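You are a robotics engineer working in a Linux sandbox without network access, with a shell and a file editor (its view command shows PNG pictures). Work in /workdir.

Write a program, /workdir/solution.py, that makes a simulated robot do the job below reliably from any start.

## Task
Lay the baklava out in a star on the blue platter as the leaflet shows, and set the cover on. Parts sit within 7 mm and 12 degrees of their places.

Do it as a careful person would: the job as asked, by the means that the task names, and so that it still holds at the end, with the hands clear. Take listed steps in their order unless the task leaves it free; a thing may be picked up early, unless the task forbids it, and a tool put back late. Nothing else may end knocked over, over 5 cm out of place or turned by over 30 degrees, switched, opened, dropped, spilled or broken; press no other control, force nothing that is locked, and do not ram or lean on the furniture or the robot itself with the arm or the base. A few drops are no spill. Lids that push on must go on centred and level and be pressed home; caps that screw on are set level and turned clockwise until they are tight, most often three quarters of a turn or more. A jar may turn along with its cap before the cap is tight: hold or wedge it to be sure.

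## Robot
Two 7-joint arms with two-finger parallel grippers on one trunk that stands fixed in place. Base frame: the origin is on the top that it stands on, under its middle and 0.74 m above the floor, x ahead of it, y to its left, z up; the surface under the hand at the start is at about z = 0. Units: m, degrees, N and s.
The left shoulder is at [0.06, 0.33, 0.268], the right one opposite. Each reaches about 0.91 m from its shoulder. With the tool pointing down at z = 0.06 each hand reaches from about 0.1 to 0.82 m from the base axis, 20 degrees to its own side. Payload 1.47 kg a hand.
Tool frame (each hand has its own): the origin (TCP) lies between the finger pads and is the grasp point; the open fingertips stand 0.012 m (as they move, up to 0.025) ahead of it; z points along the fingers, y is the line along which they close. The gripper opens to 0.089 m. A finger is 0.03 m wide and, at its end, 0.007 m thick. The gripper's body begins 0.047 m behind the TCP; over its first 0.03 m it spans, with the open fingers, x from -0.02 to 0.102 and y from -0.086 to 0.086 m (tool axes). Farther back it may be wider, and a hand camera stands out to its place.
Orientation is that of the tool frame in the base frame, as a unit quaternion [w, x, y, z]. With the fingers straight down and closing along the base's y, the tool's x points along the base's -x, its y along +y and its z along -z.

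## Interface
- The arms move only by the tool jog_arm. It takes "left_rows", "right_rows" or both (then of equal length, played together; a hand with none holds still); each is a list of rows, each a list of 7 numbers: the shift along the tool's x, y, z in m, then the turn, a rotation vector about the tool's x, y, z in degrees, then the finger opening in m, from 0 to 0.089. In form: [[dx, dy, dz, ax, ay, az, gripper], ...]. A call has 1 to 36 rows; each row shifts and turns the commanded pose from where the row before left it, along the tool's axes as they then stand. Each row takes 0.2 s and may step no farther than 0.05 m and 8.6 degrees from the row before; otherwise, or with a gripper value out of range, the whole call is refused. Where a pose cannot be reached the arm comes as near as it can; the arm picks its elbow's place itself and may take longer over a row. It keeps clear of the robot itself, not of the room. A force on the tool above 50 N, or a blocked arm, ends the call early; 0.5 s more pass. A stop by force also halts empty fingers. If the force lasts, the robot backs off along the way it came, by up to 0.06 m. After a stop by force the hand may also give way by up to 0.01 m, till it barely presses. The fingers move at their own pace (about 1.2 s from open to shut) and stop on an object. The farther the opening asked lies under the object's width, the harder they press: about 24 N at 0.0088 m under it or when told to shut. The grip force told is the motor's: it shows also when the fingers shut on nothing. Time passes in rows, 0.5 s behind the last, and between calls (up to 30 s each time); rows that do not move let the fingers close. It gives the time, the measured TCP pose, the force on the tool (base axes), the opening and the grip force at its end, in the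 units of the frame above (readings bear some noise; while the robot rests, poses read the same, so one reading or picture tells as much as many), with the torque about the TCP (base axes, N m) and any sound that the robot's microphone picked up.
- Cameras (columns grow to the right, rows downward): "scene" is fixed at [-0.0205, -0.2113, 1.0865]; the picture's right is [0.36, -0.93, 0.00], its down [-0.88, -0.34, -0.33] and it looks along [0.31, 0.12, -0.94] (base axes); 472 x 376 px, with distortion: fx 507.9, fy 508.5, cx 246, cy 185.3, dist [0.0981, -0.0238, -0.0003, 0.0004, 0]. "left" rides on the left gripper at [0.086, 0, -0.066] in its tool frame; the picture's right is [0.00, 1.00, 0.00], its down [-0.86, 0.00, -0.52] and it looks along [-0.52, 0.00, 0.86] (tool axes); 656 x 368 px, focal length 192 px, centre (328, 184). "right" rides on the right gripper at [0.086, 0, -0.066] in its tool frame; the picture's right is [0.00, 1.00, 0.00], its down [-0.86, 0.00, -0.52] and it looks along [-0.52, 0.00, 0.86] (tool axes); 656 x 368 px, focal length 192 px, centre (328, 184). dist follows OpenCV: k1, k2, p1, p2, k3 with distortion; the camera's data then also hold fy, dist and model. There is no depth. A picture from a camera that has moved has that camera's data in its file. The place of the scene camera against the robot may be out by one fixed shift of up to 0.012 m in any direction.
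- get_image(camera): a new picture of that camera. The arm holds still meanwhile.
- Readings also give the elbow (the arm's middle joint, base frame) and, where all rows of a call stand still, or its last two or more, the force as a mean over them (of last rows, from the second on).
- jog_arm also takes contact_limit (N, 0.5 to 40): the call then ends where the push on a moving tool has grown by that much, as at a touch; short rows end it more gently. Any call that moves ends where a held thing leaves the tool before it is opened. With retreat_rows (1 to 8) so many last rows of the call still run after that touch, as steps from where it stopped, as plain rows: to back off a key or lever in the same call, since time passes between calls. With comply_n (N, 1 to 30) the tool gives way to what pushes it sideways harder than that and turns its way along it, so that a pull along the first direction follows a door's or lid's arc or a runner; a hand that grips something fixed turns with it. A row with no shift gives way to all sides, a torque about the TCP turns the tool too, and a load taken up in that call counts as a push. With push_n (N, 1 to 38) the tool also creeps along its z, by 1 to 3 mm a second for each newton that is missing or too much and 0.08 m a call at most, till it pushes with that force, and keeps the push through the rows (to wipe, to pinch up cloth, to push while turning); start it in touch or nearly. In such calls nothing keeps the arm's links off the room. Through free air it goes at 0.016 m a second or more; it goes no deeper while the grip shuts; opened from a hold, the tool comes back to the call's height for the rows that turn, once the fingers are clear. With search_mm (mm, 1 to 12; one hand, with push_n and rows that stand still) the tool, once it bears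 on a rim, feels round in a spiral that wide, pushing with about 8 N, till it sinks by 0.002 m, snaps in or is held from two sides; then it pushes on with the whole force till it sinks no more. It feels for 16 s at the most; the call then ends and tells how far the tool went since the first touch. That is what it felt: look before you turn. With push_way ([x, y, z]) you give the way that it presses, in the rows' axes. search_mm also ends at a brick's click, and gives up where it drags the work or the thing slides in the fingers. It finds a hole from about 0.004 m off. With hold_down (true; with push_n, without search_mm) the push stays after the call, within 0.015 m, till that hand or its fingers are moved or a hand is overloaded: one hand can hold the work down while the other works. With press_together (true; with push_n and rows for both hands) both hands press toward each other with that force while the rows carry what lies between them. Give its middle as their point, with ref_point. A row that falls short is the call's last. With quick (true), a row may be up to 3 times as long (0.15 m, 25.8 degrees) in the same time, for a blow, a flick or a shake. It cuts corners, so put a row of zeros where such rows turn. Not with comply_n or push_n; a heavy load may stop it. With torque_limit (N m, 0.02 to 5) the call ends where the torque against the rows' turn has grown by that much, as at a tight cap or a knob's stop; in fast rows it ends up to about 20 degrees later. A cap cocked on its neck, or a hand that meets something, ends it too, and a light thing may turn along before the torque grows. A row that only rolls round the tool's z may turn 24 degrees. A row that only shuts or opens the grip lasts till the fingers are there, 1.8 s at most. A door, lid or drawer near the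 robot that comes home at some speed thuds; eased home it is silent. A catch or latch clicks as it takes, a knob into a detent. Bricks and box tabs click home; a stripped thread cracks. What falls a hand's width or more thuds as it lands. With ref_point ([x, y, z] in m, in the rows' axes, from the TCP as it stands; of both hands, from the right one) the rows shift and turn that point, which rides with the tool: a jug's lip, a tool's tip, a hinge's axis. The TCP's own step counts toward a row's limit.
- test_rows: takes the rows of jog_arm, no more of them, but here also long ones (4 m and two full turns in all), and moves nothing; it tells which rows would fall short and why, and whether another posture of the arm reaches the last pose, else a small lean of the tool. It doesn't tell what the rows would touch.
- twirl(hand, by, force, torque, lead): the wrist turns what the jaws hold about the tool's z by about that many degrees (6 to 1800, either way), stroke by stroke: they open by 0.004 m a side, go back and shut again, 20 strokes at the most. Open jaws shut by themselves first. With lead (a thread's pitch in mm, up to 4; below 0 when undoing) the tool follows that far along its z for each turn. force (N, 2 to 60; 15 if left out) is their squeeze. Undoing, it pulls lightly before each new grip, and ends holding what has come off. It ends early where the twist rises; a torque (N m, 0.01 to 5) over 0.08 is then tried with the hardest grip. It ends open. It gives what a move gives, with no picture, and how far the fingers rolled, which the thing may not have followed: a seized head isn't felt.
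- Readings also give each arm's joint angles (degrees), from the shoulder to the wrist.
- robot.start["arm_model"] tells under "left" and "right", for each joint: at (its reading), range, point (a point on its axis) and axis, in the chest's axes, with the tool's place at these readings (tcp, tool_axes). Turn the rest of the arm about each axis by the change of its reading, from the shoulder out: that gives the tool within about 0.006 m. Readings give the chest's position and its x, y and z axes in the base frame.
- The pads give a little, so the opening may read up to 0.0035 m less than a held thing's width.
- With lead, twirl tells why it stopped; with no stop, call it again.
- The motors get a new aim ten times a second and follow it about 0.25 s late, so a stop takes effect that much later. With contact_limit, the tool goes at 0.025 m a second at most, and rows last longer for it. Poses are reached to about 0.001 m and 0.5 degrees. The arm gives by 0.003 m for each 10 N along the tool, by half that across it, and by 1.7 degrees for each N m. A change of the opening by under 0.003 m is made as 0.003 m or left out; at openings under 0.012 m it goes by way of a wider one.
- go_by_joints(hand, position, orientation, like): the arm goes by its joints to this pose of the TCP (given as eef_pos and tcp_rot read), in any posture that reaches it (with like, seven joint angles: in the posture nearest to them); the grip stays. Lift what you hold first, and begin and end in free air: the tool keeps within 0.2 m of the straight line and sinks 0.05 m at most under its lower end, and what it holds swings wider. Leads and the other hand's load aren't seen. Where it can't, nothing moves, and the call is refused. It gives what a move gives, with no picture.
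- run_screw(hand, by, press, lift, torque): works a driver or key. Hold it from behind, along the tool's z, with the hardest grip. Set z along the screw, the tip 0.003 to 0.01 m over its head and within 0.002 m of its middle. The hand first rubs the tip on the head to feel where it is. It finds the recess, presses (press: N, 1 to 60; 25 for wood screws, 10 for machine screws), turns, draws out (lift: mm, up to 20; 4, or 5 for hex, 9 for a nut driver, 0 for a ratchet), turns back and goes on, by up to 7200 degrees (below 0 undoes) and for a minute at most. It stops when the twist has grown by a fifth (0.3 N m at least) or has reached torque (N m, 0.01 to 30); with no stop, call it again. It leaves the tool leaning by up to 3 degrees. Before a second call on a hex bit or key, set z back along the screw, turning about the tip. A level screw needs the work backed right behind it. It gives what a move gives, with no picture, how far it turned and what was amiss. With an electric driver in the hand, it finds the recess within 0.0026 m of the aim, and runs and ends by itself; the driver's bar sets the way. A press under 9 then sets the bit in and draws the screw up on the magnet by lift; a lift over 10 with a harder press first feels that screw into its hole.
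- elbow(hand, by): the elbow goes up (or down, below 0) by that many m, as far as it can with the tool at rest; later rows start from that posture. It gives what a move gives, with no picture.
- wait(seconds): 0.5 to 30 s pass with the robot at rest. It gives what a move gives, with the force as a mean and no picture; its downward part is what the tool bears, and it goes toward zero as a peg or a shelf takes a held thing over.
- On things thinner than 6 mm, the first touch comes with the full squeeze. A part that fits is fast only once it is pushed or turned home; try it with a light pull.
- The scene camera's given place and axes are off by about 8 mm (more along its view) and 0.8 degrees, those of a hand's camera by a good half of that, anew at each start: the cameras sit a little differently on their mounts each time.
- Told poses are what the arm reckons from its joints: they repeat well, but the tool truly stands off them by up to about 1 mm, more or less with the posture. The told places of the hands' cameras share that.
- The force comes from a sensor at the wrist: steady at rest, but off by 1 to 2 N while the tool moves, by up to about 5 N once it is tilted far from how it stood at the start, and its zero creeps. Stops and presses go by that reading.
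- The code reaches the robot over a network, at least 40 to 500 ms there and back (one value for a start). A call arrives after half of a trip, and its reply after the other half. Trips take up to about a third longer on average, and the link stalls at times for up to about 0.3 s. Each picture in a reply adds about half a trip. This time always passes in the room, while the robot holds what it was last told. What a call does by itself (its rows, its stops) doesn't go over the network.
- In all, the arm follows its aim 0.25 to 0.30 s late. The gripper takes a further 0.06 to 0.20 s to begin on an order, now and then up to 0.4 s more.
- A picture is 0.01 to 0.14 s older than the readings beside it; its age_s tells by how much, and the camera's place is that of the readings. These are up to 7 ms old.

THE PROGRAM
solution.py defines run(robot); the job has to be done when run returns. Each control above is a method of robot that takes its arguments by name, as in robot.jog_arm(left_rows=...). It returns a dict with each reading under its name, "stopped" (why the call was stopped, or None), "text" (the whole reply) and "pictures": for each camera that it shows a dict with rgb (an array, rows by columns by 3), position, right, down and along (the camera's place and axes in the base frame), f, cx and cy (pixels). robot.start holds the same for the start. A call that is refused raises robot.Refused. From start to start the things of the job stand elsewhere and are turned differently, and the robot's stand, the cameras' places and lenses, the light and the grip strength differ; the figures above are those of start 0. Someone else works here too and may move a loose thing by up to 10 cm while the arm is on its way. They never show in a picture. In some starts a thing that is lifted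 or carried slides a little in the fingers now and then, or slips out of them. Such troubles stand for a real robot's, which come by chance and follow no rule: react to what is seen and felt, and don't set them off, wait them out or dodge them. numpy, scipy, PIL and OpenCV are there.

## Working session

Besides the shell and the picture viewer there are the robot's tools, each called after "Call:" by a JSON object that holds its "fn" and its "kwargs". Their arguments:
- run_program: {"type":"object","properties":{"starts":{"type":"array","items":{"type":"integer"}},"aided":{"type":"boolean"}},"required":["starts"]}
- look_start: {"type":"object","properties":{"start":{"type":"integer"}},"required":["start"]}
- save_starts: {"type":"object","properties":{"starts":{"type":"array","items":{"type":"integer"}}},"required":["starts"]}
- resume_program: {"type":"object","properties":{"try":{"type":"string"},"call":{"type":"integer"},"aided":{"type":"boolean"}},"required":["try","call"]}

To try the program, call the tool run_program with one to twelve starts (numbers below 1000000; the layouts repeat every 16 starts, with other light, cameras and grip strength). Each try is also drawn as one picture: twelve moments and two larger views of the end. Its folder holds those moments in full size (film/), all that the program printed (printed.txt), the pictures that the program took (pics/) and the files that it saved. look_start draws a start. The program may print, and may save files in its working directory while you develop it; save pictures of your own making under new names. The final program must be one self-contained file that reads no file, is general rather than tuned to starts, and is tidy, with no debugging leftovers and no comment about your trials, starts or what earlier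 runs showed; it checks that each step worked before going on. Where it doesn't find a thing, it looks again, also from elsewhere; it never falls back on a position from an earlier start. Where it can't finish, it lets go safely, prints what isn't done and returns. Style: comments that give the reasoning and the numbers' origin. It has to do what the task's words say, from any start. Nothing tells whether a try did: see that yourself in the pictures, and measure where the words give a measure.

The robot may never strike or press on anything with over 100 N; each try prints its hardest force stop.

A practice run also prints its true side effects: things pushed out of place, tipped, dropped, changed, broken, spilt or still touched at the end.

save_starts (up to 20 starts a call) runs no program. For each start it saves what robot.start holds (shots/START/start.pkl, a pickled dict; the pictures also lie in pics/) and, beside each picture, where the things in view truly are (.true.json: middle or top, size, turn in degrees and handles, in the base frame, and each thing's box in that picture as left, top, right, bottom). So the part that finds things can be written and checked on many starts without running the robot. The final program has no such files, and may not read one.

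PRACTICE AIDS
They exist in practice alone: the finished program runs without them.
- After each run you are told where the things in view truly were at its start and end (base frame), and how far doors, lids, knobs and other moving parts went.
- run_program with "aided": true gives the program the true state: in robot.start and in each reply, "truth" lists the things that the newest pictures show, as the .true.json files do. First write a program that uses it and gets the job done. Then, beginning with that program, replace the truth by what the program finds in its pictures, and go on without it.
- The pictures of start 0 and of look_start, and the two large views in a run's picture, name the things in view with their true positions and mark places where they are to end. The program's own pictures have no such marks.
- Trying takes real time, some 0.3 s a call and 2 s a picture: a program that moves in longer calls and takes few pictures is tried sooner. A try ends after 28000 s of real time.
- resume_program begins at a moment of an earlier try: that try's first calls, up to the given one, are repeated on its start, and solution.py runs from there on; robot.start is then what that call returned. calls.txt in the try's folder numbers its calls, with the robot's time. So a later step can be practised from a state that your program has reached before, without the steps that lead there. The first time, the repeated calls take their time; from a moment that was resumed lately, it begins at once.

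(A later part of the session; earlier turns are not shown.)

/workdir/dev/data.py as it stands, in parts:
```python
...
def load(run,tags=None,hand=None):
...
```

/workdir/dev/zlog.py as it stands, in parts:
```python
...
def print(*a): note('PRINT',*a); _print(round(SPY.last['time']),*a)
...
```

```bash
cd /workdir/dev; cat src/e_job.py; cat zlog.py
```

```text
# ----------------------------------------------------------------------------------------------------- the job

class Job:
    def __init__(self, robot):
        self.left, self.right = Arm(robot, 'left'), Arm(robot, 'right')
        self.arm = None  # the one at work; the other waits at its side of the table
        self.table = Table()
        self.planner = Planner(self.table)
        self.current = None  # the move under way
        self.up_to_date = self.covered = False

    # Moving and looking.

    def go(self, goal, **how):
        """Move through free air. The last row stands still, so that a picture taken next shows the hand at rest."""
        arm = self.arm
        loaded = arm.holding and 'gap' not in how
        for _ in range(3):
            arrived = arm.move(*arm.route(arm.pose, goal), goal, **how)
            if loaded and not arm.holding:
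                raise Upset('the load slipped out of the fingers')
            if arrived:
                return
            if 'left the tool' not in str(arm.reply['stopped']):  # that stop also comes where the load only slides
                break
        raise Upset('the hand was held up on its way')

    def rise(self, z):
        if self.arm.pose[2] < z - 0.002:
            self.go(at_height(self.arm.pose, z), step=0.02)

    def park(self):
        self.rise(0.2)
        self.go(pose_of([0.36, self.arm.side * 0.56], 0.24, self.arm.side * 110))  # out of the other arm's way

    def use(self, arm):
        if not self.arm:
            for self.arm in (self.left, self.right):  # both hands start close over the leaflet's top (0.265 m)
                x, y, z, yaw = self.arm.pose[:4]
                self.arm.move(pose_of([min(x, 0.38), y], max(z, 0.27), yaw))
        if arm is not self.arm:
            self.park()
            self.arm = arm

    def survey(self, xy, z):
        """Three pictures from as near over xy as the hand can turn round, with the camera on three sides."""
        arm = self.arm
        away = arm.in_the_clear(xy) - arm.shoulder[:2]
        xy = arm.shoulder[:2] + away * min(1, 0.64 / length(away))  # its reach with the tool straight down
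        yaws = arm.easy_yaw(xy) + np.array([-105, 0, 105])
        self.rise(0.15)
        views = []
        for yaw in yaws if arm.pose[3] < yaws[1] else yaws[::-1]:
            self.go(pose_of(xy, z, yaw), gap=OPEN, turn=8)
            views.append(arm.look())
        return views

    def seek(self, name, find, xy, z):
        """Survey at xy, and then round about it, till the thing is found; one seen off to a side is seen again."""
        for shift in ((0, 0), (0, 0.15), (0, -0.15), (0.1, 0.05), (-0.1, -0.05), (0, 0.3), (0, -0.3)):
            views = self.survey(xy + np.array(shift), z)
            thing = find(views)
            if thing and length(self.arm.in_the_clear(thing.xy) - views[0].tool.xy) > 0.05:
                views = self.survey(thing.xy, z)
                thing = find(views)
            if thing:
                return thing, views
        raise Stuck(f'the {name} was not found')

    def look_at_platter(self):
        """Find the platter and what is on it; this also calibrates the working hand's camera."""
        table = self.table
        platter, views = self.seek('platter', find_platter, table.platter.xy if table.platter else (0.31, -0.1), 0.19)
        table.pieces = [piece for piece in table.pieces if not table.on_platter(piece)]
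        table.set_platter(platter)
        return table.add_survey(views)

    def look_for_missing(self, spots):
        """Survey the spots in turn while pieces are missing; a doubtful sighting is looked at first."""
        table, seen = self.table, []
        while spots and len(table.pieces) < PIECES and len(seen) < 10:
            xy = spots.pop(0)
            if all(length(xy - other) > 0.04 for other in seen):
                seen.append(xy)
                spots = table.add_survey(self.survey(xy, 0.17)) + spots

    def take_stock(self):
        table = self.table
        hand = [self.arm.pose[:2]] if self.arm else []
        self.use(self.left)  # the tray is to the left of the platter
        table.pieces = []
        doubtful = self.look_at_platter()
        table.tray, views = self.seek('tray', find_tray, table.tray.xy if table.tray else table.platter.xy + [0, 0.33],
                                      0.21)
        doubtful += table.add_survey(views)
        self.look_for_missing([xy for xy in doubtful if all(length(xy - piece.xy) > 0.01 for piece in table.pieces)])
        if not any(top_of(piece) > 1.8 * HEIGHT + TRAY.floor for piece in table.pieces):  # else one may lie under it
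            between = (table.platter.xy + table.tray.xy) / 2
            self.look_for_missing([*hand, between, *table.tray.flat(0.7 * TRAY.outline),
                                   *table.platter.flat(0.7 * PLATTER.outline[::2])])
        self.up_to_date = True

    # Handling a piece.

    def close_on(self, width):
        """Shut in the gripper's least steps till it bears. It presses 2.7 N for each mm under the piece's width, so
        0.002 m holds the 0.5 N well and stays under the 7 N that dent; a piece caught askew isn't crushed."""
        arm, last = self.arm, width - 0.002
        for gap in np.linspace(arm.gap, last, max(1, int((arm.gap - last) / 0.0031)) + 1)[1:]:
            arm.grip(gap)
            if arm.read('grip_force') > 1.8:
                break
        if not arm.holding or arm.read('finger_gap') > width + 0.005:
            self.release(arm.gap + 0.008)
            raise Upset('the fingers did not close on the sides of the piece')

    def release(self, gap):
        """Open, and draw the fingers out slowly between the neighbours."""
        arm = self.arm
        arm.grip(min(gap, OPEN))
        self.go(shifted(arm.pose, 0.025 * UP), step=0.008)

    def pick(self, move):
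        arm, table, piece, grip = self.arm, self.table, move.piece, move.grip
        up = UP if piece.tilt > TOPPLED else piece.axes[:, 2]

        def tips_at(height):
            """The pose with the fingertips that high above the piece's top."""
            return shifted(arm.pose_for(piece.attach(grip.tool)), (height + grip.sink) * up)

        z = max(table.headroom() + TIP + 0.008, tips_at(0.016)[2])
        self.rise(z)
        self.go(at_height(tips_at(0.016), z), gap=grip.width + 0.012)
        self.go(tips_at(0.016), step=0.015)
        table.follow(arm.look(), piece)
        room = table.finger_room(grip, piece, piece).min()
        if room < 0.0025:
            raise Upset('there is no room for a finger beside the piece')
        self.go(tips_at(0.005), gap=grip.width + (0.012 if room > 0.0085 else room))
        # A stop takes 0.3 s, so the tips pass the height of the tops at 5 mm a second: a touch stays gentle.
        if not (arm.move(tips_at(-0.003), step=0.001, contact_limit=2.5)
                and arm.move(tips_at(-grip.sink), step=0.003, contact_limit=3)):
            raise Upset('a finger met something on its way down')
        self.close_on(grip.width)
        table.pieces.remove(piece)
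        lift = table.headroom() - piece.world(CORNERS)[:, 2].min()
        self.go(shifted(arm.pose, max(lift, 0.02) * UP), step=0.012)

    def place(self, move):
        arm, table, piece, grip = self.arm, self.table, move.piece, move.grip
        self.go(at_height(arm.pose_for(goal_of(move).attach(grip.tool)), arm.pose[2]), step=0.03)
        held = arm.tool.carried(grip.tool)
        table.follow(arm.look(), held=[held, held.moved([0, 0, -0.008, 0, 0, 0])])  # it may have slid down
        tool = goal_of(move).attach(grip.tool)
        goal = arm.pose_for(tool)
        # The star's gaps are 14 mm and a finger's boss is 12.5 mm thick: go down up to 4 mm toward the roomier side.
        room = table.finger_room(grip, goal_of(move), piece)
        aside = tool.axes[:, 1] * np.clip((room[0] - room[1]) / 2, -0.004, 0.004)
        self.go(at_height(shifted(goal, aside), min(arm.pose[2], goal[2] + HEIGHT + 0.012)))
        touched = not arm.move(shifted(goal, aside + 0.005 * UP), step=0.003, contact_limit=2.5)
        if arm.pose[2] > goal[2] + 0.01 or not arm.holding:
            raise Upset('the piece did not get down to its place')
        self.go(at_height(shifted(goal, aside / 5), arm.pose[2] + 0.003 * touched))
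        arm.move(shifted(goal, aside / 5 - 0.004 * UP), step=0.0015, contact_limit=2)
        piece.put(goal_of(move))
        table.pieces.append(piece)
        self.release(max(grip.width, arm.read('finger_gap')) + 0.0028)
        self.rise(0.1)
        table.follow(arm.look(), piece)

    def tip_upright(self, piece):
        """Tip a piece that lies on its side back on its bottom, with one fingertip."""
        arm = self.arm
        views = []
        for face in (1, -1):  # only the garnish tells top from bottom, so look at both
            yaw = bearing(-face * piece.axes[:, 2]) - arm.easy_yaw(piece.xy)
            self.go(pose_of(piece.xy, 0.085, arm.easy_yaw(piece.xy) + np.clip(wrap(yaw), -155, 155)), gap=OPEN)
            views.append(arm.look())
        face = max((1, -1), key=lambda face: garnish(piece, views, self.table.pieces, face)[1])
        push = -face * piece.axes[:, 2]
        # A pad presses the garnished face 5 mm under its upper edge and follows that point's arc round the far lower
        # edge, to 55 degrees; the piece falls by itself from 36 degrees on.
        gap, height = HEIGHT + 0.02, WIDTH - 0.005
        edge = piece.origin + push * HEIGHT / 2 - UP * WIDTH / 2
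        yaw = arm.easy_yaw(piece.xy) + wrap(bearing(push) + 90 - arm.easy_yaw(piece.xy), 180)
        arc = [np.r_[edge + push * (height * sin - HEIGHT * cos + gap / 2) + UP * (height * cos + HEIGHT * sin + TIP),
                     yaw, 0, 0] for cos, sin in unit(np.arange(0, 56, 11))]
        self.go(shifted(arc[0], 0.015 * UP - 0.008 * push), gap=gap)
        if not (arm.move(shifted(arc[0], -0.008 * push), step=0.0015, contact_limit=2.5)
                and arm.move(*arc, step=0.003, contact_limit=4)):
            raise Upset('the lying piece could not be tipped')

    def ways_of(self, move):
        """The poses of a move, for a test of reach."""
        arm = move.arm
        start, goal = (arm.pose_for(place.attach(move.grip.tool)) for place in (move.piece, goal_of(move)))
        over_start, over_goal = at_height(start, 0.095), at_height(goal, 0.095)
        return [*arm.route(arm.pose, over_start), start, over_start, *arm.route(over_start, over_goal), goal]

    def move_a_piece(self):
        table, planner = self.table, self.planner
        arms = sorted((self.left, self.right), key=lambda arm: arm is not self.arm)
        move = next(filter(None, (planner.best(arms, options) for options in table.options())), None)
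        if not move:
            raise Upset(f'no {table.open_places()[0].kind} piece can be found and moved')
        if move.arm is not self.arm:
            self.use(move.arm)
            self.look_for_missing(self.look_at_platter())
            return
        planner.failed += [(move.arm, place.attach(move.grip.tool)) for place in (move.piece, goal_of(move))]
        if self.arm.reaches(self.ways_of(move)):
            self.current, self.up_to_date = move, not table.odd(move.piece)  # what it lay on may shift or show
            self.pick(move)
            self.place(move)
            self.current = None
            del planner.failed[-2:]
            if move.piece.tilt > TOPPLED:
                self.tip_upright(move.piece)

    def free_the_hand(self):
        """After an upset, put a piece that is still held back on the tray."""
        move, self.current = self.current, None
        if move and self.arm.holding:
            self.rise(self.table.headroom() + TIP + HEIGHT)
            aside = self.planner.best([self.arm], [(move.piece, self.table.spare_places(move.piece))], move.grip)
            if aside:
                self.place(aside)
        self.let_go()

    def let_go(self):
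        """Lower whatever is held till it rests, open and rise."""
        arm = self.arm
        if arm and arm.holding:
            arm.move(at_height(arm.pose, TIP + 0.002), step=0.002, contact_limit=2.5)
            self.release(arm.read('finger_gap') + 0.005)

    # The cover.

    def knob_grip(self, cover, goal):
        """The easiest place of the tool on the round knob, in the cover's frame."""
        def cost(tool):
            at_cover, at_goal = cover.attach(tool), goal.attach(tool)
            outward = abs(wrap(at_goal.yaw - 90)) / 500  # from the left, the camera keeps off leaflet and column
            return self.planner.effort(self.arm, at_cover) + strain(self.arm, at_goal) + outward + (180 - tool.tilt) / 60

        tools = []
        for yaw, lean in itertools.product(range(0, 360, 15), (0, 10, -10, 20, -20)):
            axes = tool_at(pose_of([0, 0], 0, yaw, lean)).axes
            tips = KNOB_TOP - 0.022 + 0.015 * abs(np.sin(np.radians(lean)))  # 7 mm above the glass
            tools.append(Thing(tips * UP - TIP * axes[:, 2], axes))
        return min(tools, key=cost)

    def see_cover(self, expected):
        view = self.arm.look()
        cover, score = fit_cover(expected, [view], (2, 1))
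        if score < THERE:
            raise Upset('the cover is not where it was')
        return cover, view

    def lift_cover(self, cover, grip):
        arm = self.arm
        self.go(shifted(arm.pose_for(cover.attach(grip)), 0.055 * UP), gap=0.06)
        cover, _ = self.see_cover(cover)
        pose = arm.pose_for(cover.attach(grip))
        self.go(shifted(pose, 0.028 * UP))
        if not arm.move(pose, step=0.004, contact_limit=4):
            raise Upset('a finger met the cover on its way down')
        arm.grip(KNOB_WIDTH - 0.01)  # the full squeeze: the cover weighs 3 N
        if not arm.holding or abs(arm.read('finger_gap') - KNOB_WIDTH) > 0.003:
            self.release(0.06)
            raise Upset('the fingers did not close on the knob')
        self.go(shifted(pose, 0.052 * UP), step=0.01)

    def lower_cover(self, grip, goal):
        """Set the held cover down at the goal, and let go only if it gets there: the platter's rim is 11 mm high."""
        arm = self.arm
        pose = arm.pose_for(goal.attach(grip))
        over = at_height(pose, arm.pose[2])
        for corner in (arm.pose, over):  # it is wide: cross the table along the line that is farther from the leaflet
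            self.go(np.r_[min(arm.pose[0], over[0]), corner[1:]], step=0.02, turn=4)
        self.go(over, step=0.02)
        if goal.origin[2] > 0:  # it has 4 mm of play in the rim, so measure it against the star in one picture
            held, view = self.see_cover(arm.tool.carried(grip))
            place = self.table.platter.relative(goal)
            self.table.follow_star([view])
            pose = arm.pose_for(self.table.platter.attach(place).attach(held.relative(view.tool)))
            self.go(at_height(pose, arm.pose[2]))
        arm.move(shifted(pose, -0.004 * UP), step=0.0015, contact_limit=3)
        if arm.pose[2] > pose[2] + 0.005 and arm.holding:
            raise Upset('the cover did not get down to its place')
        self.release(0.06)

    def carry_cover(self, cover, goal, home):
        """Take the cover to the goal by the least turn; if that fails, set it down at home."""
        def aligned(place):
            return place.moved([0, 0, 0, 0, 0, 60 * round((cover.yaw - place.yaw) / 60)])

        grip = self.knob_grip(cover, aligned(goal))
        self.planner.failed.append((self.arm, cover.attach(grip)))
        try:
            self.lift_cover(cover, grip)
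            self.lower_cover(grip, aligned(goal))
        except Upset as upset:
            print(f'Looking again: {upset}.')
            if self.arm.holding:
                self.rise(0.14)
                self.lower_cover(grip, aligned(home))

    def cover_up(self):
        """Set the cover on. If it doesn't sit right, or the star is harmed, take it off for another try."""
        table = self.table
        cover, _ = self.seek('cover', find_cover, table.platter.xy - [0, 0.33], 0.22)
        home, goal = standing(cover.xy, 0, cover.yaw), table.platter.moved([0, 0, PLATTER.floor, 0, 0, 0])
        for _ in range(4):
            self.carry_cover(cover, goal, home)
            cover, views = self.seek('cover', find_cover, self.arm.pose[:2], 0.22)
            if length(cover.xy - table.platter.xy) > 0.22:
                return
            # With one side on the rim, its middle would be 5.5 mm higher and it would tilt by 3 degrees.
            if cover.origin[2] < PLATTER.floor + 0.004 and cover.tilt < 1.7 and table.star_intact(views):
                self.covered = True
                return
            goal = home
        raise Stuck('the cover lies askew and could not be taken off')

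    def step(self):
        if not self.up_to_date:
            self.free_the_hand()
            self.take_stock()
        if self.table.open_places():
            self.move_a_piece()
            return
        self.use(self.right)  # the cover is to the right of the platter
        self.look_at_platter()
        if self.table.open_places():
            raise Upset('the star is not as on the leaflet')
        self.cover_up()

    def finish(self):
        try:
            self.let_go()
            self.rise(0.27)
        except Upset as upset:
            print(f'The hand may not be clear: {upset}.')


def run(robot):
    job = Job(robot)
    reason = 'too many attempts failed'
    for _ in range(4 * PIECES):
        try:
            job.step()
        except (Upset, robot.Refused) as upset:
            print(f'Looking again: {upset}.')
            job.up_to_date = False
        except Stuck as stuck:
            reason = stuck
            break
        if job.covered:
            break
    job.finish()
    if job.covered:
        print('The star is laid out and the cover is on.')
    else:
        lacking = [place.kind for place in job.table.open_places()] if job.table.places else ['all pieces']
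        print(f'Not done, as {reason}. Not in place: {", ".join(lacking + ["the cover"])}.')


import pickle, sys, time as _time
np.set_printoptions(precision=4, suppress=True, linewidth=170)
NOTES=[]
def note(*a): NOTES.append(f"{SPY.last['time']:.0f} "+' '.join(map(str,a)))
_print=print
def print(*a): note('PRINT',*a); _print(round(SPY.last['time']),*a)
class Spy:
    def __init__(s,r):
        s.r=r; s.start=r.start; s.Refused=r.Refused; s.log=[]; s.calls=[]; s.last=r.start; s.tag='x'; s.truth=None
    def test_rows(s,**k):
        r=s.r.test_rows(**k)
        if 'every row is in reach' not in r: note('  test:',r['text'][:250])
        return r
    def jog_arm(s,**k):
        r=s.last=s.r.jog_arm(**k); s.calls.append({a:v for a,v in r.items() if a not in ('text','pictures','truth')}); s.calls[-1]['limit']=k.get('contact_limit')
        h='left' if 'left_rows' in k else 'right'; s.calls[-1]['hand']=h
        extra={a:v for a,v in r.items() if not a.startswith(('left_','right_','chest')) and a not in('text','truth','pictures','time','stopped') and 'allow' not in a and 'so far' not in a}
        if extra: note('  ',sys._getframe(2).f_code.co_name,r[h+'_eef_pos'],r[h+'_force'],str(extra)[:170])
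        return r
    def get_image(s,camera):
        r=s.r.get_image(camera=camera); s.truth=r.get('truth')
        s.log.append(dict(tag=s.tag if s.tag!='x' else sys._getframe(2).f_code.co_name,hand=camera,mount=sys._getframe(1).f_locals['self'].mount.copy(),cam={k:v for k,v in r['pictures'][camera].items() if k!='rgb'},truth=r.get('truth'),last={k:v for k,v in s.last.items() if k not in('pictures','truth','text','arm_model')}))
        return r
def find(T,name): return [np.r_[t['centre'][:2],t['yaw'],t['foot_top_z'][0],t['tilt']] for t in T if name in t['name']]
def show(t): return f"{(t.kind or '-')[:4]}{t.origin.round(4)} {t.yaw:.1f}/{t.tilt:.1f}"
def _wrap(cls,name,before=None,after=None):
    f=getattr(cls,name)
    def g(self,*a,**k):
        if before: note(name,before(self,*a,**k))
        r=f(self,*a,**k)
        if after: note(name,'->',after(self,r,*a,**k))
        return r
    setattr(cls,name,g)
def _errs(t): return [(round(float(length(p.xy-q.xy))*1e3,1),round(float(wrap(p.yaw-q.yaw,180)))) for q in t.places for p in t.pieces if length(p.xy-q.xy)<0.015]
_wrap(Job,'pick',lambda j,m:f"#{len(SPY.log)} {m.arm.hand} {show(m.piece)} cost {m.cost:.2f} sink {m.grip.sink:.3f} {m.arm.pose_for(m.piece.attach(m.grip.tool))[3:].round()} to {m.arm.pose_for(goal_of(m).attach(m.grip.tool)).round(3)}",lambda j,r,m:(j.arm.read('finger_gap'),j.arm.read('grip_force')))
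_wrap(Job,'place',None,lambda j,r,m:(((m.piece.xy-m.place.xy)*1e3).round(1),round(float(wrap(m.piece.yaw-m.place.yaw,180)),1)))
_wrap(Table,'add_survey',None,lambda t,r,v:f"#{len(SPY.log)-3} at {v[0].tool.origin} {len(t.pieces)} odd {[show(p) for p in t.pieces if t.odd(p)]} doubtful {r} {_errs(t)}")
_wrap(Job,'seek',None,lambda j,r,*a:f"{a[0]} {show(r[0])} {(j.arm.mount*[1e3,1e3,1e3,1,1,1]).round(1)}")
_wrap(Job,'see_cover',None,lambda j,r,e:f"{show(e)} {show(r[0])}")
_wrap(Table,'follow_star',lambda t,v:show(t.platter),lambda t,r,v:show(t.platter))
_run=run
def run(robot):
    global SPY
    SPY=Spy(robot)
    try: _run(SPY)
    finally:
        _print('pics',len(SPY.log),'calls',len(SPY.calls),'cpu',round(_time.process_time()))
        pickle.dump((SPY.log,SPY.calls),open('log.pkl','wb')); open('notes.txt','w').write('\n'.join(NOTES)+'\n')
```

```bash
cd /workdir; ls runs | tail -20; ls runs/015_start12 runs/015_start12/film | head -40; cat runs/015_start12/printed.txt; cat runs/015_start12/notes.txt | cut -c1-230
```

```text
011_start5
011_start8
012_start14
012_start2
013_start11
013_start13
013_start15
013_start17
013_start18
013_start6
013_start7
013_start9
014_start15
014_start16
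014_start17
014_start6
014_start9
015_start0
015_start12
015_start5
runs/015_start12:
calls.txt
film
film.png
log.pkl
notes.txt
pics
printed.txt
solution.py

runs/015_start12/film:
00_0s.png
01_30s.png
02_62s.png
03_104s.png
04_135s.png
05_172s.png
06_225s.png
07_279s.png
08_346s.png
09_453s.png
10_561s.png
11_681s.png
60 Looking again: the hand was held up on its way.
178 Looking again: a finger met something on its way down.
681 The star is laid out and the cover is on.
pics 73 calls 291 cpu 28
34 seek -> platter -[0.3456 0.032  0.    ] 33.0/0.0 [-5.5 -1.2  3.3  0.4  0.   0.1]
34 add_survey -> #3 at [0.3438 0.0328 0.1907] 0 odd [] doubtful [array([0.2548, 0.2616])] []
51 seek -> tray -[0.2811 0.3463 0.    ] 94.7/0.0 [-5.5 -1.2  3.3  0.4  0.   0.1]
51 add_survey -> #6 at [0.345  0.3623 0.2114] 12 odd [] doubtful [] []
51 pick #9 left pist[0.2537 0.2653 0.0165] 124.4/0.0 cost 0.27 sink 0.020 [ 94. -10.   0.] to [  0.373  -0.013   0.039  92.984 -10.      0.   ]
60    go [0.2537, 0.2611, 0.0726] [-0.1, 0.1, 0.2] {'left hand out of reach, approached as far as the arm can': "row 1 (row 1: the arm would meet the robot's body; short by 0.011 m and 0.0 degrees)"}
60 PRINT Looking again: the hand was held up on its way.
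75 seek -> platter -[0.3456 0.0322 0.    ] 33.1/0.0 [-5.4 -1.1  3.3  0.4 -0.   0.1]
75 add_survey -> #10 at [0.3455 0.0319 0.1909] 0 odd [] doubtful [array([0.315, 0.234])] []
91 seek -> tray -[0.2801 0.348  0.    ] 94.9/0.0 [-5.4 -1.1  3.3  0.4 -0.   0.1]
91 add_survey -> #13 at [0.3095 0.3491 0.2107] 12 odd [] doubtful [] []
91 pick #16 left pist[0.2534 0.2656 0.0165] 124.9/0.0 cost 0.27 sink 0.020 [155. -10.   0.] to [  0.376  -0.011   0.039 153.052 -10.      0.   ]
113 pick -> (0.034, 2.0)
125    place [0.3764, -0.0109, 0.0394] [-0.1, 0.3, -0.4] {'stopped in row 7 (left hand)': "the force on the tool changed by as much as was asked; the commanded pose now lies on the row's line, as far along as the tool got"}
129 place -> (array([-0.4,  0.4]), 0.0)
129 pick #19 left pist[0.2403 0.4232 0.0165] 124.6/0.0 cost 0.30 sink 0.020 [155. -10.   0.] to [  0.368   0.072   0.039  93.086 -10.     -0.   ]
149 pick -> (0.034, 1.7)
161    place [0.3691, 0.0712, 0.0388] [-0.7, 0.1, -0.8] {'stopped in row 5 (left hand)': "the force on the tool changed by as much as was asked; the commanded pose now lies on the row's line, as far along as the tool got"}
166 place -> (array([0.7, 1.2]), -0.2)
166 pick #22 left pist[0.2469 0.3445 0.0165] 125.2/0.0 cost 0.30 sink 0.020 [155. -10.   0.] to [  0.3     0.032   0.039 213.048 -10.      0.   ]
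178 PRINT Looking again: a finger met something on its way down.
193 seek -> platter -[0.3457 0.0321 0.    ] 33.0/0.0 [-5.5 -1.4  3.2  0.4  0.   0.1]
193 add_survey -> #23 at [0.3472 0.0315 0.1893] 2 odd [] doubtful [] [(0.5, 0), (1.2, 0)]
210 seek -> tray -[0.2802 0.348  0.    ] 94.9/0.0 [-5.5 -1.4  3.2  0.4  0.   0.1]
210 add_survey -> #26 at [0.309  0.3497 0.2101] 12 odd [] doubtful [array([0.3738, 0.1028])] [(0.5, 0), (1.2, 0)]
210 pick #29 left pist[0.186  0.2596 0.0165] 124.5/0.0 cost 0.80 sink 0.020 [155. -20.   0.] to [  0.304   0.034   0.04  213.047 -20.      0.   ]
234 pick -> (0.034, 2.8)
246    place [0.3029, 0.0345, 0.0404] [0.0, 0.2, 0.3] {'stopped in row 5 (left hand)': "the force on the tool changed by as much as was asked; the commanded pose now lies on the row's line, as far along as the tool got"}
250 place -> (array([-0.4,  0.7]), -0.2)
250 pick #32 left pist[0.2469 0.3444 0.0165] 124.1/0.0 cost 0.75 sink 0.020 [154. -20.   0.] to [  0.327   0.07    0.04  153.01  -20.      0.   ]
269 pick -> (0.034, 2.2)
280    place [0.3273, 0.0707, 0.0405] [-0.1, -0.1, 0.0] {'stopped in row 5 (left hand)': "the force on the tool changed by as much as was asked; the commanded pose now lies on the row's line, as far along as the tool got"}
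285 place -> (array([0.1, 1.8]), 0.1)
285 pick #35 left pist[0.1729 0.4174 0.0165] 124.3/0.0 cost 1.16 sink 0.020 [94. 20.  0.] to [  0.387   0.039   0.04  153.05   20.      0.   ]
305 pick -> (0.034, 2.1)
318    place [0.388, 0.0384, 0.0405] [-0.2, 0.0, 0.0] {'stopped in row 7 (left hand)': "the force on the tool changed by as much as was asked; the commanded pose now lies on the row's line, as far along as the tool got"}
322 place -> (array([1. , 0.2]), -0.3)
322 pick #38 left pist[0.1792 0.3392 0.0165] 124.7/0.0 cost 1.37 sink 0.020 [155. -20.   0.] to [  0.324  -0.02    0.04   93.003 -20.      0.   ]
341 pick -> (0.034, 2.5)
354    place [0.3225, -0.0197, 0.0415] [0.0, -0.3, -0.9] {'stopped in row 6 (left hand)': "the force on the tool changed by as much as was asked; the commanded pose now lies on the row's line, as far along as the tool got"}
358 place -> (array([-1.1,  0.7]), -0.1)
358 pick #41 left waln[0.3213 0.2711 0.0165] 124.4/0.0 cost 0.04 sink 0.020 [94.  0.  0.] to [ 0.416  0.078  0.036 93.028  0.     0.   ]
376 pick -> (0.034, 2.7)
387    place [0.4176, 0.0772, 0.0366] [-0.2, -0.4, -0.7] {'stopped in row 6 (left hand)': "the force on the tool changed by as much as was asked; the commanded pose now lies on the row's line, as far along as the tool got"}
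391 place -> (array([1.3, 0.5]), -0.7)
391 pick #44 left waln[0.3148 0.3498 0.0165] 124.0/0.0 cost 0.12 sink 0.020 [154.   0.   0.] to [ 0.271  0.07   0.036 93.128  0.     0.   ]
410 pick -> (0.034, 2.5)
420    place [0.2702, 0.07, 0.0374] [-0.3, -0.4, -0.2] {'stopped in row 5 (left hand)': "the force on the tool changed by as much as was asked; the commanded pose now lies on the row's line, as far along as the tool got"}
425 place -> (array([-0.7,  0.9]), 0.2)
425 pick #47 left waln[0.3081 0.4286 0.0165] 124.9/0.0 cost 0.15 sink 0.020 [155.   0.   0.] to [  0.35   -0.052   0.036 213.045   0.      0.   ]
443 pick -> (0.034, 2.5)
456    place [0.3505, -0.0524, 0.0368] [-0.4, -0.9, -0.5] {'stopped in row 6 (left hand)': "the force on the tool changed by as much as was asked; the commanded pose now lies on the row's line, as far along as the tool got"}
460 place -> (array([ 0.8, -0.7]), 0.5)
460 pick #50 left pist[ 0.3264 -0.0079  0.0195] 63.1/0.0 cost 0.80 sink 0.008 [33.  0.  0.] to [ 0.324 -0.012  0.048 33.044  0.     0.   ]
480 pick -> (0.034, 2.5)
489    place [0.3232, -0.0118, 0.0495] [0.1, -0.3, 0.0] {'stopped in row 6 (left hand)': "the force on the tool changed by as much as was asked; the commanded pose now lies on the row's line, as far along as the tool got"}
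493 place -> (array([-0.1,  0.3]), 0.5)
493 pick #53 left choc[0.3886 0.2767 0.0165] 125.0/0.0 cost 0.06 sink 0.020 [95.  0.  0.] to [ 0.275 -0.014  0.036 92.99   0.     0.   ]
512 pick -> (0.0344, 1.6)
522    place [0.2745, -0.013, 0.0364] [-0.2, -0.3, -0.4] {'stopped in row 6 (left hand)': "the force on the tool changed by as much as was asked; the commanded pose now lies on the row's line, as far along as the tool got"}
527 place -> (array([-0.8,  1.5]), -0.8)
527 pick #56 left choc[0.3826 0.3557 0.0165] 123.3/0.0 cost 0.15 sink 0.020 [153.   0.   0.] to [ 0.421 -0.006  0.036 93.045  0.     0.   ]
545 pick -> (0.0344, 1.9)
558    place [0.4211, -0.0058, 0.0348] [-0.2, -0.2, -0.3] {'stopped in row 7 (left hand)': "the force on the tool changed by as much as was asked; the commanded pose now lies on the row's line, as far along as the tool got"}
562 place -> (array([0.4, 1.1]), 0.4)
562 pick #59 left choc[0.3765 0.434  0.0165] 124.9/0.0 cost 0.12 sink 0.020 [155.   0.   0.] to [  0.341   0.116   0.036 213.048   0.      0.   ]
582 pick -> (0.0344, 1.6)
592    place [0.3407, 0.1168, 0.0376] [0.0, -0.4, -0.3] {'stopped in row 6 (left hand)': "the force on the tool changed by as much as was asked; the commanded pose now lies on the row's line, as far along as the tool got"}
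597 place -> (array([-0.9,  0.7]), 0.2)
618 seek -> platter -[0.3457 0.0308 0.    ] 33.1/0.0 [-0.6 -1.8  6.5  0.1  0.3  0.1]
618 add_survey -> #62 at [0.3445 0.0322 0.1894] 12 odd [] doubtful [] [(2.2, 0), (1.9, 0), (1.1, 0), (1.6, 0), (2.6, 0), (2.0, 0), (1.6, 0), (1.2, 0), (1.3, 0), (0.8, -1), (1.3, 0), (2.0, -1)]
634 seek -> cover -[ 0.2884 -0.3002 -0.0002] 1.6/1.0 [-0.6 -1.8  6.5  0.1  0.3  0.1]
636 see_cover -> -[ 0.2884 -0.3002 -0.0002] 1.6/1.0 -[ 0.2883 -0.3     0.0001] 1.5/0.4
652 see_cover -> -[0.3459 0.0303 0.052 ] -26.7/0.2 -[0.3471 0.0311 0.0522] -26.9/0.3
652 follow_star -[0.3457 0.0308 0.    ] -86.9/0.0
652 follow_star -> -[0.3454 0.0311 0.    ] -86.9/0.0
662    lower_cover [0.3451, 0.0297, 0.0926] [-0.4, 0.3, -3.5] {'stopped in row 33 (right hand)': "the force on the tool changed by as much as was asked; the commanded pose now lies on the row's line, as far along as the tool got"}
678 seek -> cover -[0.3458 0.0303 0.008 ] 33.3/0.3 [-0.6 -1.8  6.5  0.1  0.3  0.1]
678 follow_star -[0.3454 0.0311 0.    ] -86.9/0.0
678 follow_star -> -[0.3454 0.031  0.    ] -86.9/0.0
681 PRINT The star is laid out and the cover is on.
```

```bash
cd /workdir/dev; cat calls.py t20.py tl.py; sed -n 1,60p data.py
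```

```text
import pickle,sys
log,calls=pickle.load(open(f'/workdir/runs/{sys.argv[1]}/log.pkl','rb'))
for c in calls:
    h=c['hand']
    if float(sys.argv[2])<=c['time']<=float(sys.argv[3]): print(c['time'],c['limit'],c[h+'_eef_pos'],c[h+'_force'],c[h+'_finger_gap'],c[h+'_grip_force'],[round(a) for a in c[h+'_joint angles']],(c['stopped'] or '')[:60])
from tl import *
L=load('015_start5'); mont([draw(mkview(L[i]),[],1.4) for i in (62,68,69,70)],2)
for i in (67,68,69): print([(t['centre'],t['yaw'],t['size']) for t in L[i]['truth'] if length(np.array(t['centre'][:2])-[.327,-.212])<0.02], L[i]['last']['left_tcp_rot'])
for r in ('015_start0','015_start5','015_start12'):
    L=load(r); known=[]
    for i,l in enumerate(L):
        for p in tpieces(l['truth']):
            if abs(p.origin[2]-0.0195)>0.001: continue
            k=[q for q in known if length(q.xy-p.xy)<0.012]
            if not k: known.append(p)
            elif length(k[0].xy-p.xy)>0.0012: print(r,i,l['tag'],k[0].xy,((p.xy-k[0].xy)*1e3).round()); k[0].put(p)
    calls=pickle.load(open(f'/workdir/runs/{r}/log.pkl','rb'))[1]; S=[]
    for c in calls:
        R=Rot.from_quat(c['left_tcp_rot'],scalar_first=True).as_matrix(); w=np.array(c['left_eef_pos'])-0.247*R[:,2]-SHOULDER['left']; w/=length(w)
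        e=c['left_elbow']-SHOULDER['left']; s=np.cross(UP,w); s/=length(s); S.append(round(np.degrees(np.arctan2(e@s,e@np.cross(w,s)))))
    print(S[:16],S[16::5])
from data import *
import glob
for _f in sorted(glob.glob('/workdir/dev/src/[a-y]*.py')): exec(compile(open(_f).read(),_f,'exec'))
mounts=pickle.load(open('/workdir/dev/mounts.pkl','rb'))
def mkview(l,m=None):
    h=l['hand']; tool=Thing(l['last'][h+'_eef_pos'],Rot.from_quat(l['last'][h+'_tcp_rot'],scalar_first=True).as_matrix())
    v=View(l['pic'],mounts[l['run'],h] if m is None else m,tool,l['last'][h+'_finger_gap']); v.tool=tool; v.raw=l['pic']['rgb']; return v
def tpieces(T): return [standing(t['centre'][:2],t['foot_top_z'][0]+HEIGHT/2,t['yaw'],t['name'].split()[0]) for t in T if t['name'].endswith('baklava')]
def draw(v,things,k=1,centre=None,size=280,cols=((255,0,0),(0,255,255),(255,255,0)),lines=None):
    if centre is None: M=np.array([[k,0,0.5*k-.5],[0,k,0.5*k-.5]],float); sz=(int(656*k),int(368*k))
    else: c=v.project(centre); M=np.array([[k,0,size/2-k*c[0]],[0,k,size/2-k*c[1]]]); sz=(size,size)
    im=cv2.warpAffine(v.raw,M,sz,flags=cv2.INTER_CUBIC); im=np.clip(im*1.35,0,255).astype(np.uint8)
    for group,col in zip(things,cols):
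        for t in group:
            P,_=lines(t,v) if lines else outline(t,v,())
            for q in v.project(P): cv2.circle(im,tuple(np.round(M@np.r_[q,1]).astype(int)),1 if k>1 else 0,col,-1)
    return im
def mkview(l,m=None):
    h=l['hand']; tool=Thing(l['last'][h+'_eef_pos'],Rot.from_quat(l['last'][h+'_tcp_rot'],scalar_first=True).as_matrix())
    v=View(l['pic'],m if m is not None else l['mount'] if 'mount' in l else mounts[l['run'],h],tool,l['last'][h+'_finger_gap']); v.raw=l['pic']['rgb']; return v
import pickle,glob,cv2,numpy as np
np.set_printoptions(precision=4, suppress=True, linewidth=170)
RUNS=['008_start0','011_start1','011_start2','011_start3','011_start4','011_start5','011_start8','011_start10','008_start12','011_start14']
def load(run,tags=None,hand=None):
    log=pickle.load(open(f'/workdir/runs/{run}/log.pkl','rb'))[0]
    fs=[f for f in sorted(glob.glob(f'/workdir/runs/{run}/pics/*.png')) if '/000_' not in f]
    assert len(fs)==len(log),(run,len(fs),len(log))
    out=[]
    for l,f in zip(log,fs):
        if (tags is None or l['tag'] in tags) and hand in (None,l['hand']):
            l['file']=f; l['pic']=dict(l['cam'],rgb=cv2.imread(f)[...,::-1].copy()); l['run']=run; out.append(l)
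    return out
def find(T,name): return [np.r_[t['centre'][:2],t['yaw'],t['foot_top_z'][0],t['tilt']] for t in T if name in t['name']]
def mont(ims,cols=3,name='/workdir/tmp/a.png'):
    ims=[np.ascontiguousarray(i) for i in ims]
    while len(ims)%cols: ims.append(ims[0]*0)
    cv2.imwrite(name,np.vstack([np.hstack(ims[i:i+cols]) for i in range(0,len(ims),cols)])[...,::-1])
MESS=['013_start13','014_start6','014_start9','014_start15','014_start16','014_start17']
def merged(L):
    T={}
    for l in L:
        for t in l['truth']:
            if not any(k[0]==t['name'] and np.abs(np.array(k[1:])-t['centre']).max()<0.004 for k in T): T[(t['name'],*t['centre'])]=t
    return list(T.values())
```

```bash
cd /workdir/dev; python calls.py 015_start12 0 130 | cut -c1-170; python calls.py 015_start12 160 180 | cut -c1-170; python - <<'E'
import pickle,glob
f=sorted(glob.glob('/workdir/shots/*/start.pkl'))[0]
s=pickle.load(open(f,'rb'))
import pprint
m=s['arm_model']
for k,v in m['left'].items(): print(k,v)
E
```

```text
0.9 None [0.1861, 0.7101, 0.3278] [-0.2, 0.3, -0.1] 0.0888 0.1 [-73, -15, 1, 116, 0, 79, 108] 
2.3 None [0.3796, 0.0077, 0.2701] [0.2, 0.1, 0.1] 0.0888 0.0 [32, -2, 14, 113, 0, 70, -134] 
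7.3 None [0.3608, -0.5602, 0.2402] [0.1, 0.1, 0.0] 0.0888 0.1 [-11, -20, -24, 133, -9, 65, -100] 
13.5 None [0.3088, -0.1001, 0.1904] [0.3, 0.1, 0.0] 0.0888 0.0 [-49, -31, 98, 113, 34, 67, 81] 
18.0 None [0.3091, -0.0999, 0.1904] [0.1, 0.0, 0.4] 0.0888 0.0 [-60, -16, 116, 114, 16, 60, -12] 
22.6 None [0.309, -0.0998, 0.1906] [0.0, -0.3, 0.2] 0.0888 0.1 [-73, -11, 130, 114, 10, 59, -112] 
25.0 None [0.3438, 0.0328, 0.1907] [0.3, 0.1, -0.2] 0.0888 0.0 [-79, 15, 128, 133, -14, 57, -94] 
29.6 None [0.3445, 0.0324, 0.1907] [0.1, 0.0, 0.0] 0.0888 0.1 [-93, 11, 140, 132, -8, 56, 7] 
34.3 None [0.3445, 0.0324, 0.1902] [0.2, 0.4, -0.1] 0.0888 0.0 [-102, 10, 150, 133, -6, 56, 110] 
41.5 None [0.345, 0.3623, 0.2114] [-0.4, 0.0, -0.3] 0.0888 0.2 [-142, 46, 142, 150, -28, 72, 130] 
46.1 None [0.3454, 0.3616, 0.2115] [-0.2, 0.0, -0.1] 0.0888 0.0 [-119, 64, 129, 148, -44, 86, 43] 
50.6 None [0.345, 0.3621, 0.2113] [0.0, 0.0, 0.0] 0.0888 0.2 [-103, 84, 127, 146, -56, 105, -49] 
56.9 None [0.2546, 0.2608, 0.0901] [0.2, -0.1, -0.1] 0.0472 0.1 [-94, 73, 117, 168, -62, 89, -10] 
58.7 None [0.2537, 0.261, 0.0725] [-0.2, 0.0, 0.0] 0.0472 0.0 [-85, 94, 107, 168, -75, 108, -2] 
60.1 None [0.2537, 0.2611, 0.0726] [-0.1, 0.1, 0.2] 0.0472 0.0 [-85, 94, 107, 168, -75, 108, -2] 
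61.9 None [0.2531, 0.2608, 0.1502] [-0.2, 0.0, -0.3] 0.0472 0.1 [-79, 92, 126, 161, -57, 113, 0] 
65.7 None [0.3455, 0.0319, 0.1909] [-0.2, 0.1, 0.4] 0.0888 0.1 [-31, 84, 114, 125, -70, 106, -53] 
70.3 None [0.3452, 0.0324, 0.1907] [-0.1, 0.0, -0.1] 0.0888 0.0 [-37, 71, 110, 127, -63, 93, 48] 
74.9 None [0.3453, 0.0321, 0.1904] [0.2, -0.1, 0.2] 0.0888 0.1 [-44, 52, 106, 128, -51, 78, 144] 
82.1 None [0.3095, 0.3491, 0.2107] [0.1, -0.5, 0.3] 0.0888 0.1 [-111, 81, 131, 151, -49, 100, 157] 
86.6 None [0.3093, 0.3487, 0.2106] [-0.2, 0.0, 0.0] 0.0888 0.2 [-92, 102, 133, 149, -57, 121, 66] 
91.2 None [0.3097, 0.3491, 0.2097] [-0.2, -0.3, -0.3] 0.0888 0.1 [-94, 100, 132, 149, -56, 119, -40] 
99.0 None [0.2569, 0.2637, 0.0901] [-0.1, 0.1, 0.2] 0.0472 0.1 [-94, 81, 110, 163, -61, 94, 46] 
100.4 None [0.2574, 0.264, 0.0721] [-0.1, 0.2, 0.3] 0.0472 0.0 [-93, 81, 106, 164, -65, 92, 46] 
102.0 None [0.2575, 0.2639, 0.0615] [0.1, -0.2, -0.1] 0.0472 0.1 [-93, 80, 103, 165, -67, 91, 46] 
104.4 2.5 [0.2579, 0.2634, 0.0534] [-0.6, 0.0, 0.5] 0.0472 0.0 [-93, 80, 101, 165, -69, 90, 46] 
106.4 3 [0.258, 0.2636, 0.0363] [0.0, -0.2, 0.5] 0.0472 0.0 [-93, 79, 96, 165, -73, 88, 46] 
107.6 None [0.258, 0.2635, 0.0364] [0.1, -0.1, 0.6] 0.0433 0.0 [-93, 79, 96, 165, -73, 88, 46] 
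108.8 None [0.258, 0.2636, 0.0363] [0.1, 0.0, 0.4] 0.04 0.0 [-93, 79, 96, 165, -73, 88, 46] 
110.0 None [0.258, 0.2636, 0.0363] [-0.1, 0.0, 0.4] 0.036 0.0 [-93, 79, 96, 165, -73, 88, 46] 
111.2 None [0.258, 0.2635, 0.0363] [0.2, -0.2, 0.6] 0.034 2.0 [-93, 79, 96, 165, -73, 88, 46] 
113.2 None [0.2575, 0.2633, 0.0892] [-0.2, -0.1, -0.1] 0.034 2.0 [-93, 81, 110, 163, -61, 94, 46] 
117.0 None [0.3761, -0.0109, 0.0895] [0.3, -0.1, -0.1] 0.034 1.7 [-23, 69, 88, 114, -62, 84, 61] 
118.5 None [0.3767, -0.0108, 0.0774] [-0.3, 0.2, 0.3] 0.034 1.9 [-22, 69, 87, 114, -63, 83, 61] 
121.5 2.5 [0.376, -0.0108, 0.0447] [-0.1, 0.1, -0.3] 0.034 2.1 [-22, 71, 83, 115, -66, 81, 62] 
122.7 None [0.3762, -0.0107, 0.0448] [-0.2, 0.2, -0.2] 0.034 1.8 [-22, 71, 83, 115, -66, 81, 62] 
124.8 2 [0.3764, -0.0109, 0.0394] [-0.1, 0.3, -0.4] 0.034 2.1 [-21, 71, 82, 115, -67, 80, 62] stopped in row 7 (left hand): the force on the tool changed 
126.0 None [0.3764, -0.0109, 0.0393] [-0.1, 0.2, 0.1] 0.0379 0.1 [-21, 71, 82, 115, -67, 80, 62] 
127.8 None [0.3762, -0.0106, 0.0644] [-0.4, -0.2, 0.1] 0.0379 0.1 [-22, 69, 85, 115, -64, 82, 61] 
129.2 None [0.3767, -0.0108, 0.1002] [0.0, 0.0, 0.2] 0.0379 0.1 [-23, 68, 89, 113, -61, 85, 61] 
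161.2 2 [0.3691, 0.0712, 0.0388] [-0.7, 0.1, -0.8] 0.034 1.6 [-34, 75, 89, 129, -78, 90, 7] stopped in row 5 (left hand): the force on the tool changed 
162.4 None [0.3692, 0.0712, 0.0389] [-0.6, 0.1, -0.3] 0.0377 0.1 [-34, 75, 89, 129, -78, 90, 7] 
164.2 None [0.3686, 0.0711, 0.0641] [-0.3, 0.0, -0.2] 0.0377 0.1 [-35, 73, 92, 129, -74, 91, 6] 
165.5 None [0.3687, 0.0714, 0.1003] [-0.7, -0.1, -0.3] 0.0377 0.1 [-36, 72, 97, 128, -70, 94, 5] 
170.2 None [0.2515, 0.3434, 0.0894] [-0.5, 0.2, 0.0] 0.0468 0.0 [-115, 86, 112, 167, -63, 100, 28] 
171.6 None [0.2515, 0.3435, 0.0715] [-0.3, 0.4, 0.0] 0.0468 0.1 [-116, 86, 108, 168, -67, 98, 28] 
173.4 None [0.2519, 0.3435, 0.0609] [-0.1, 0.1, 0.1] 0.0468 0.1 [-114, 95, 103, 168, -73, 106, 30] 
175.8 2.5 [0.2517, 0.3436, 0.0527] [0.1, 0.1, 0.1] 0.0468 0.1 [-113, 99, 100, 168, -76, 109, 31] 
178.2 3 [0.252, 0.3433, 0.0434] [-0.4, 0.3, 0.0] 0.0468 0.0 [-112, 113, 96, 168, -83, 122, 32] 
at [38.09, -20.04, -15.91, 127.65, -5.69, 71.7, -155.16]
range [[-175.0, 175.0], [-116.0, 118.0], [-175.0, 175.0], [-3.0, 181.0], [-175.0, 175.0], [-95.0, 178.0], [-175.0, 175.0]]
point [[0.06, 0.33, 0.0], [0.06, 0.33, 0.0], [-0.019, 0.3919, 0.2753], [0.0272, 0.374, 0.2926], [0.3474, 0.234, 0.2587], [0.3474, 0.234, 0.2587], [0.4165, 0.202, 0.1618]]
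axis [[0.0, 0.0, -1.0], [0.6169, 0.7871, 0.0], [0.2697, -0.2114, -0.9394], [0.3905, 0.9158, -0.0939], [-0.8617, 0.3996, 0.3129], [0.4208, 0.9072, 0.0002], [-0.0012, 0.0003, 1.0]]
slides [False, False, False, False, False, False, False]
tcp [0.4166, 0.2019, 0.012]
tool_axes [[-1.0, 0.0007, -0.0012], [0.0007, 1.0, -0.0003], [0.0012, -0.0003, -1.0]]
```

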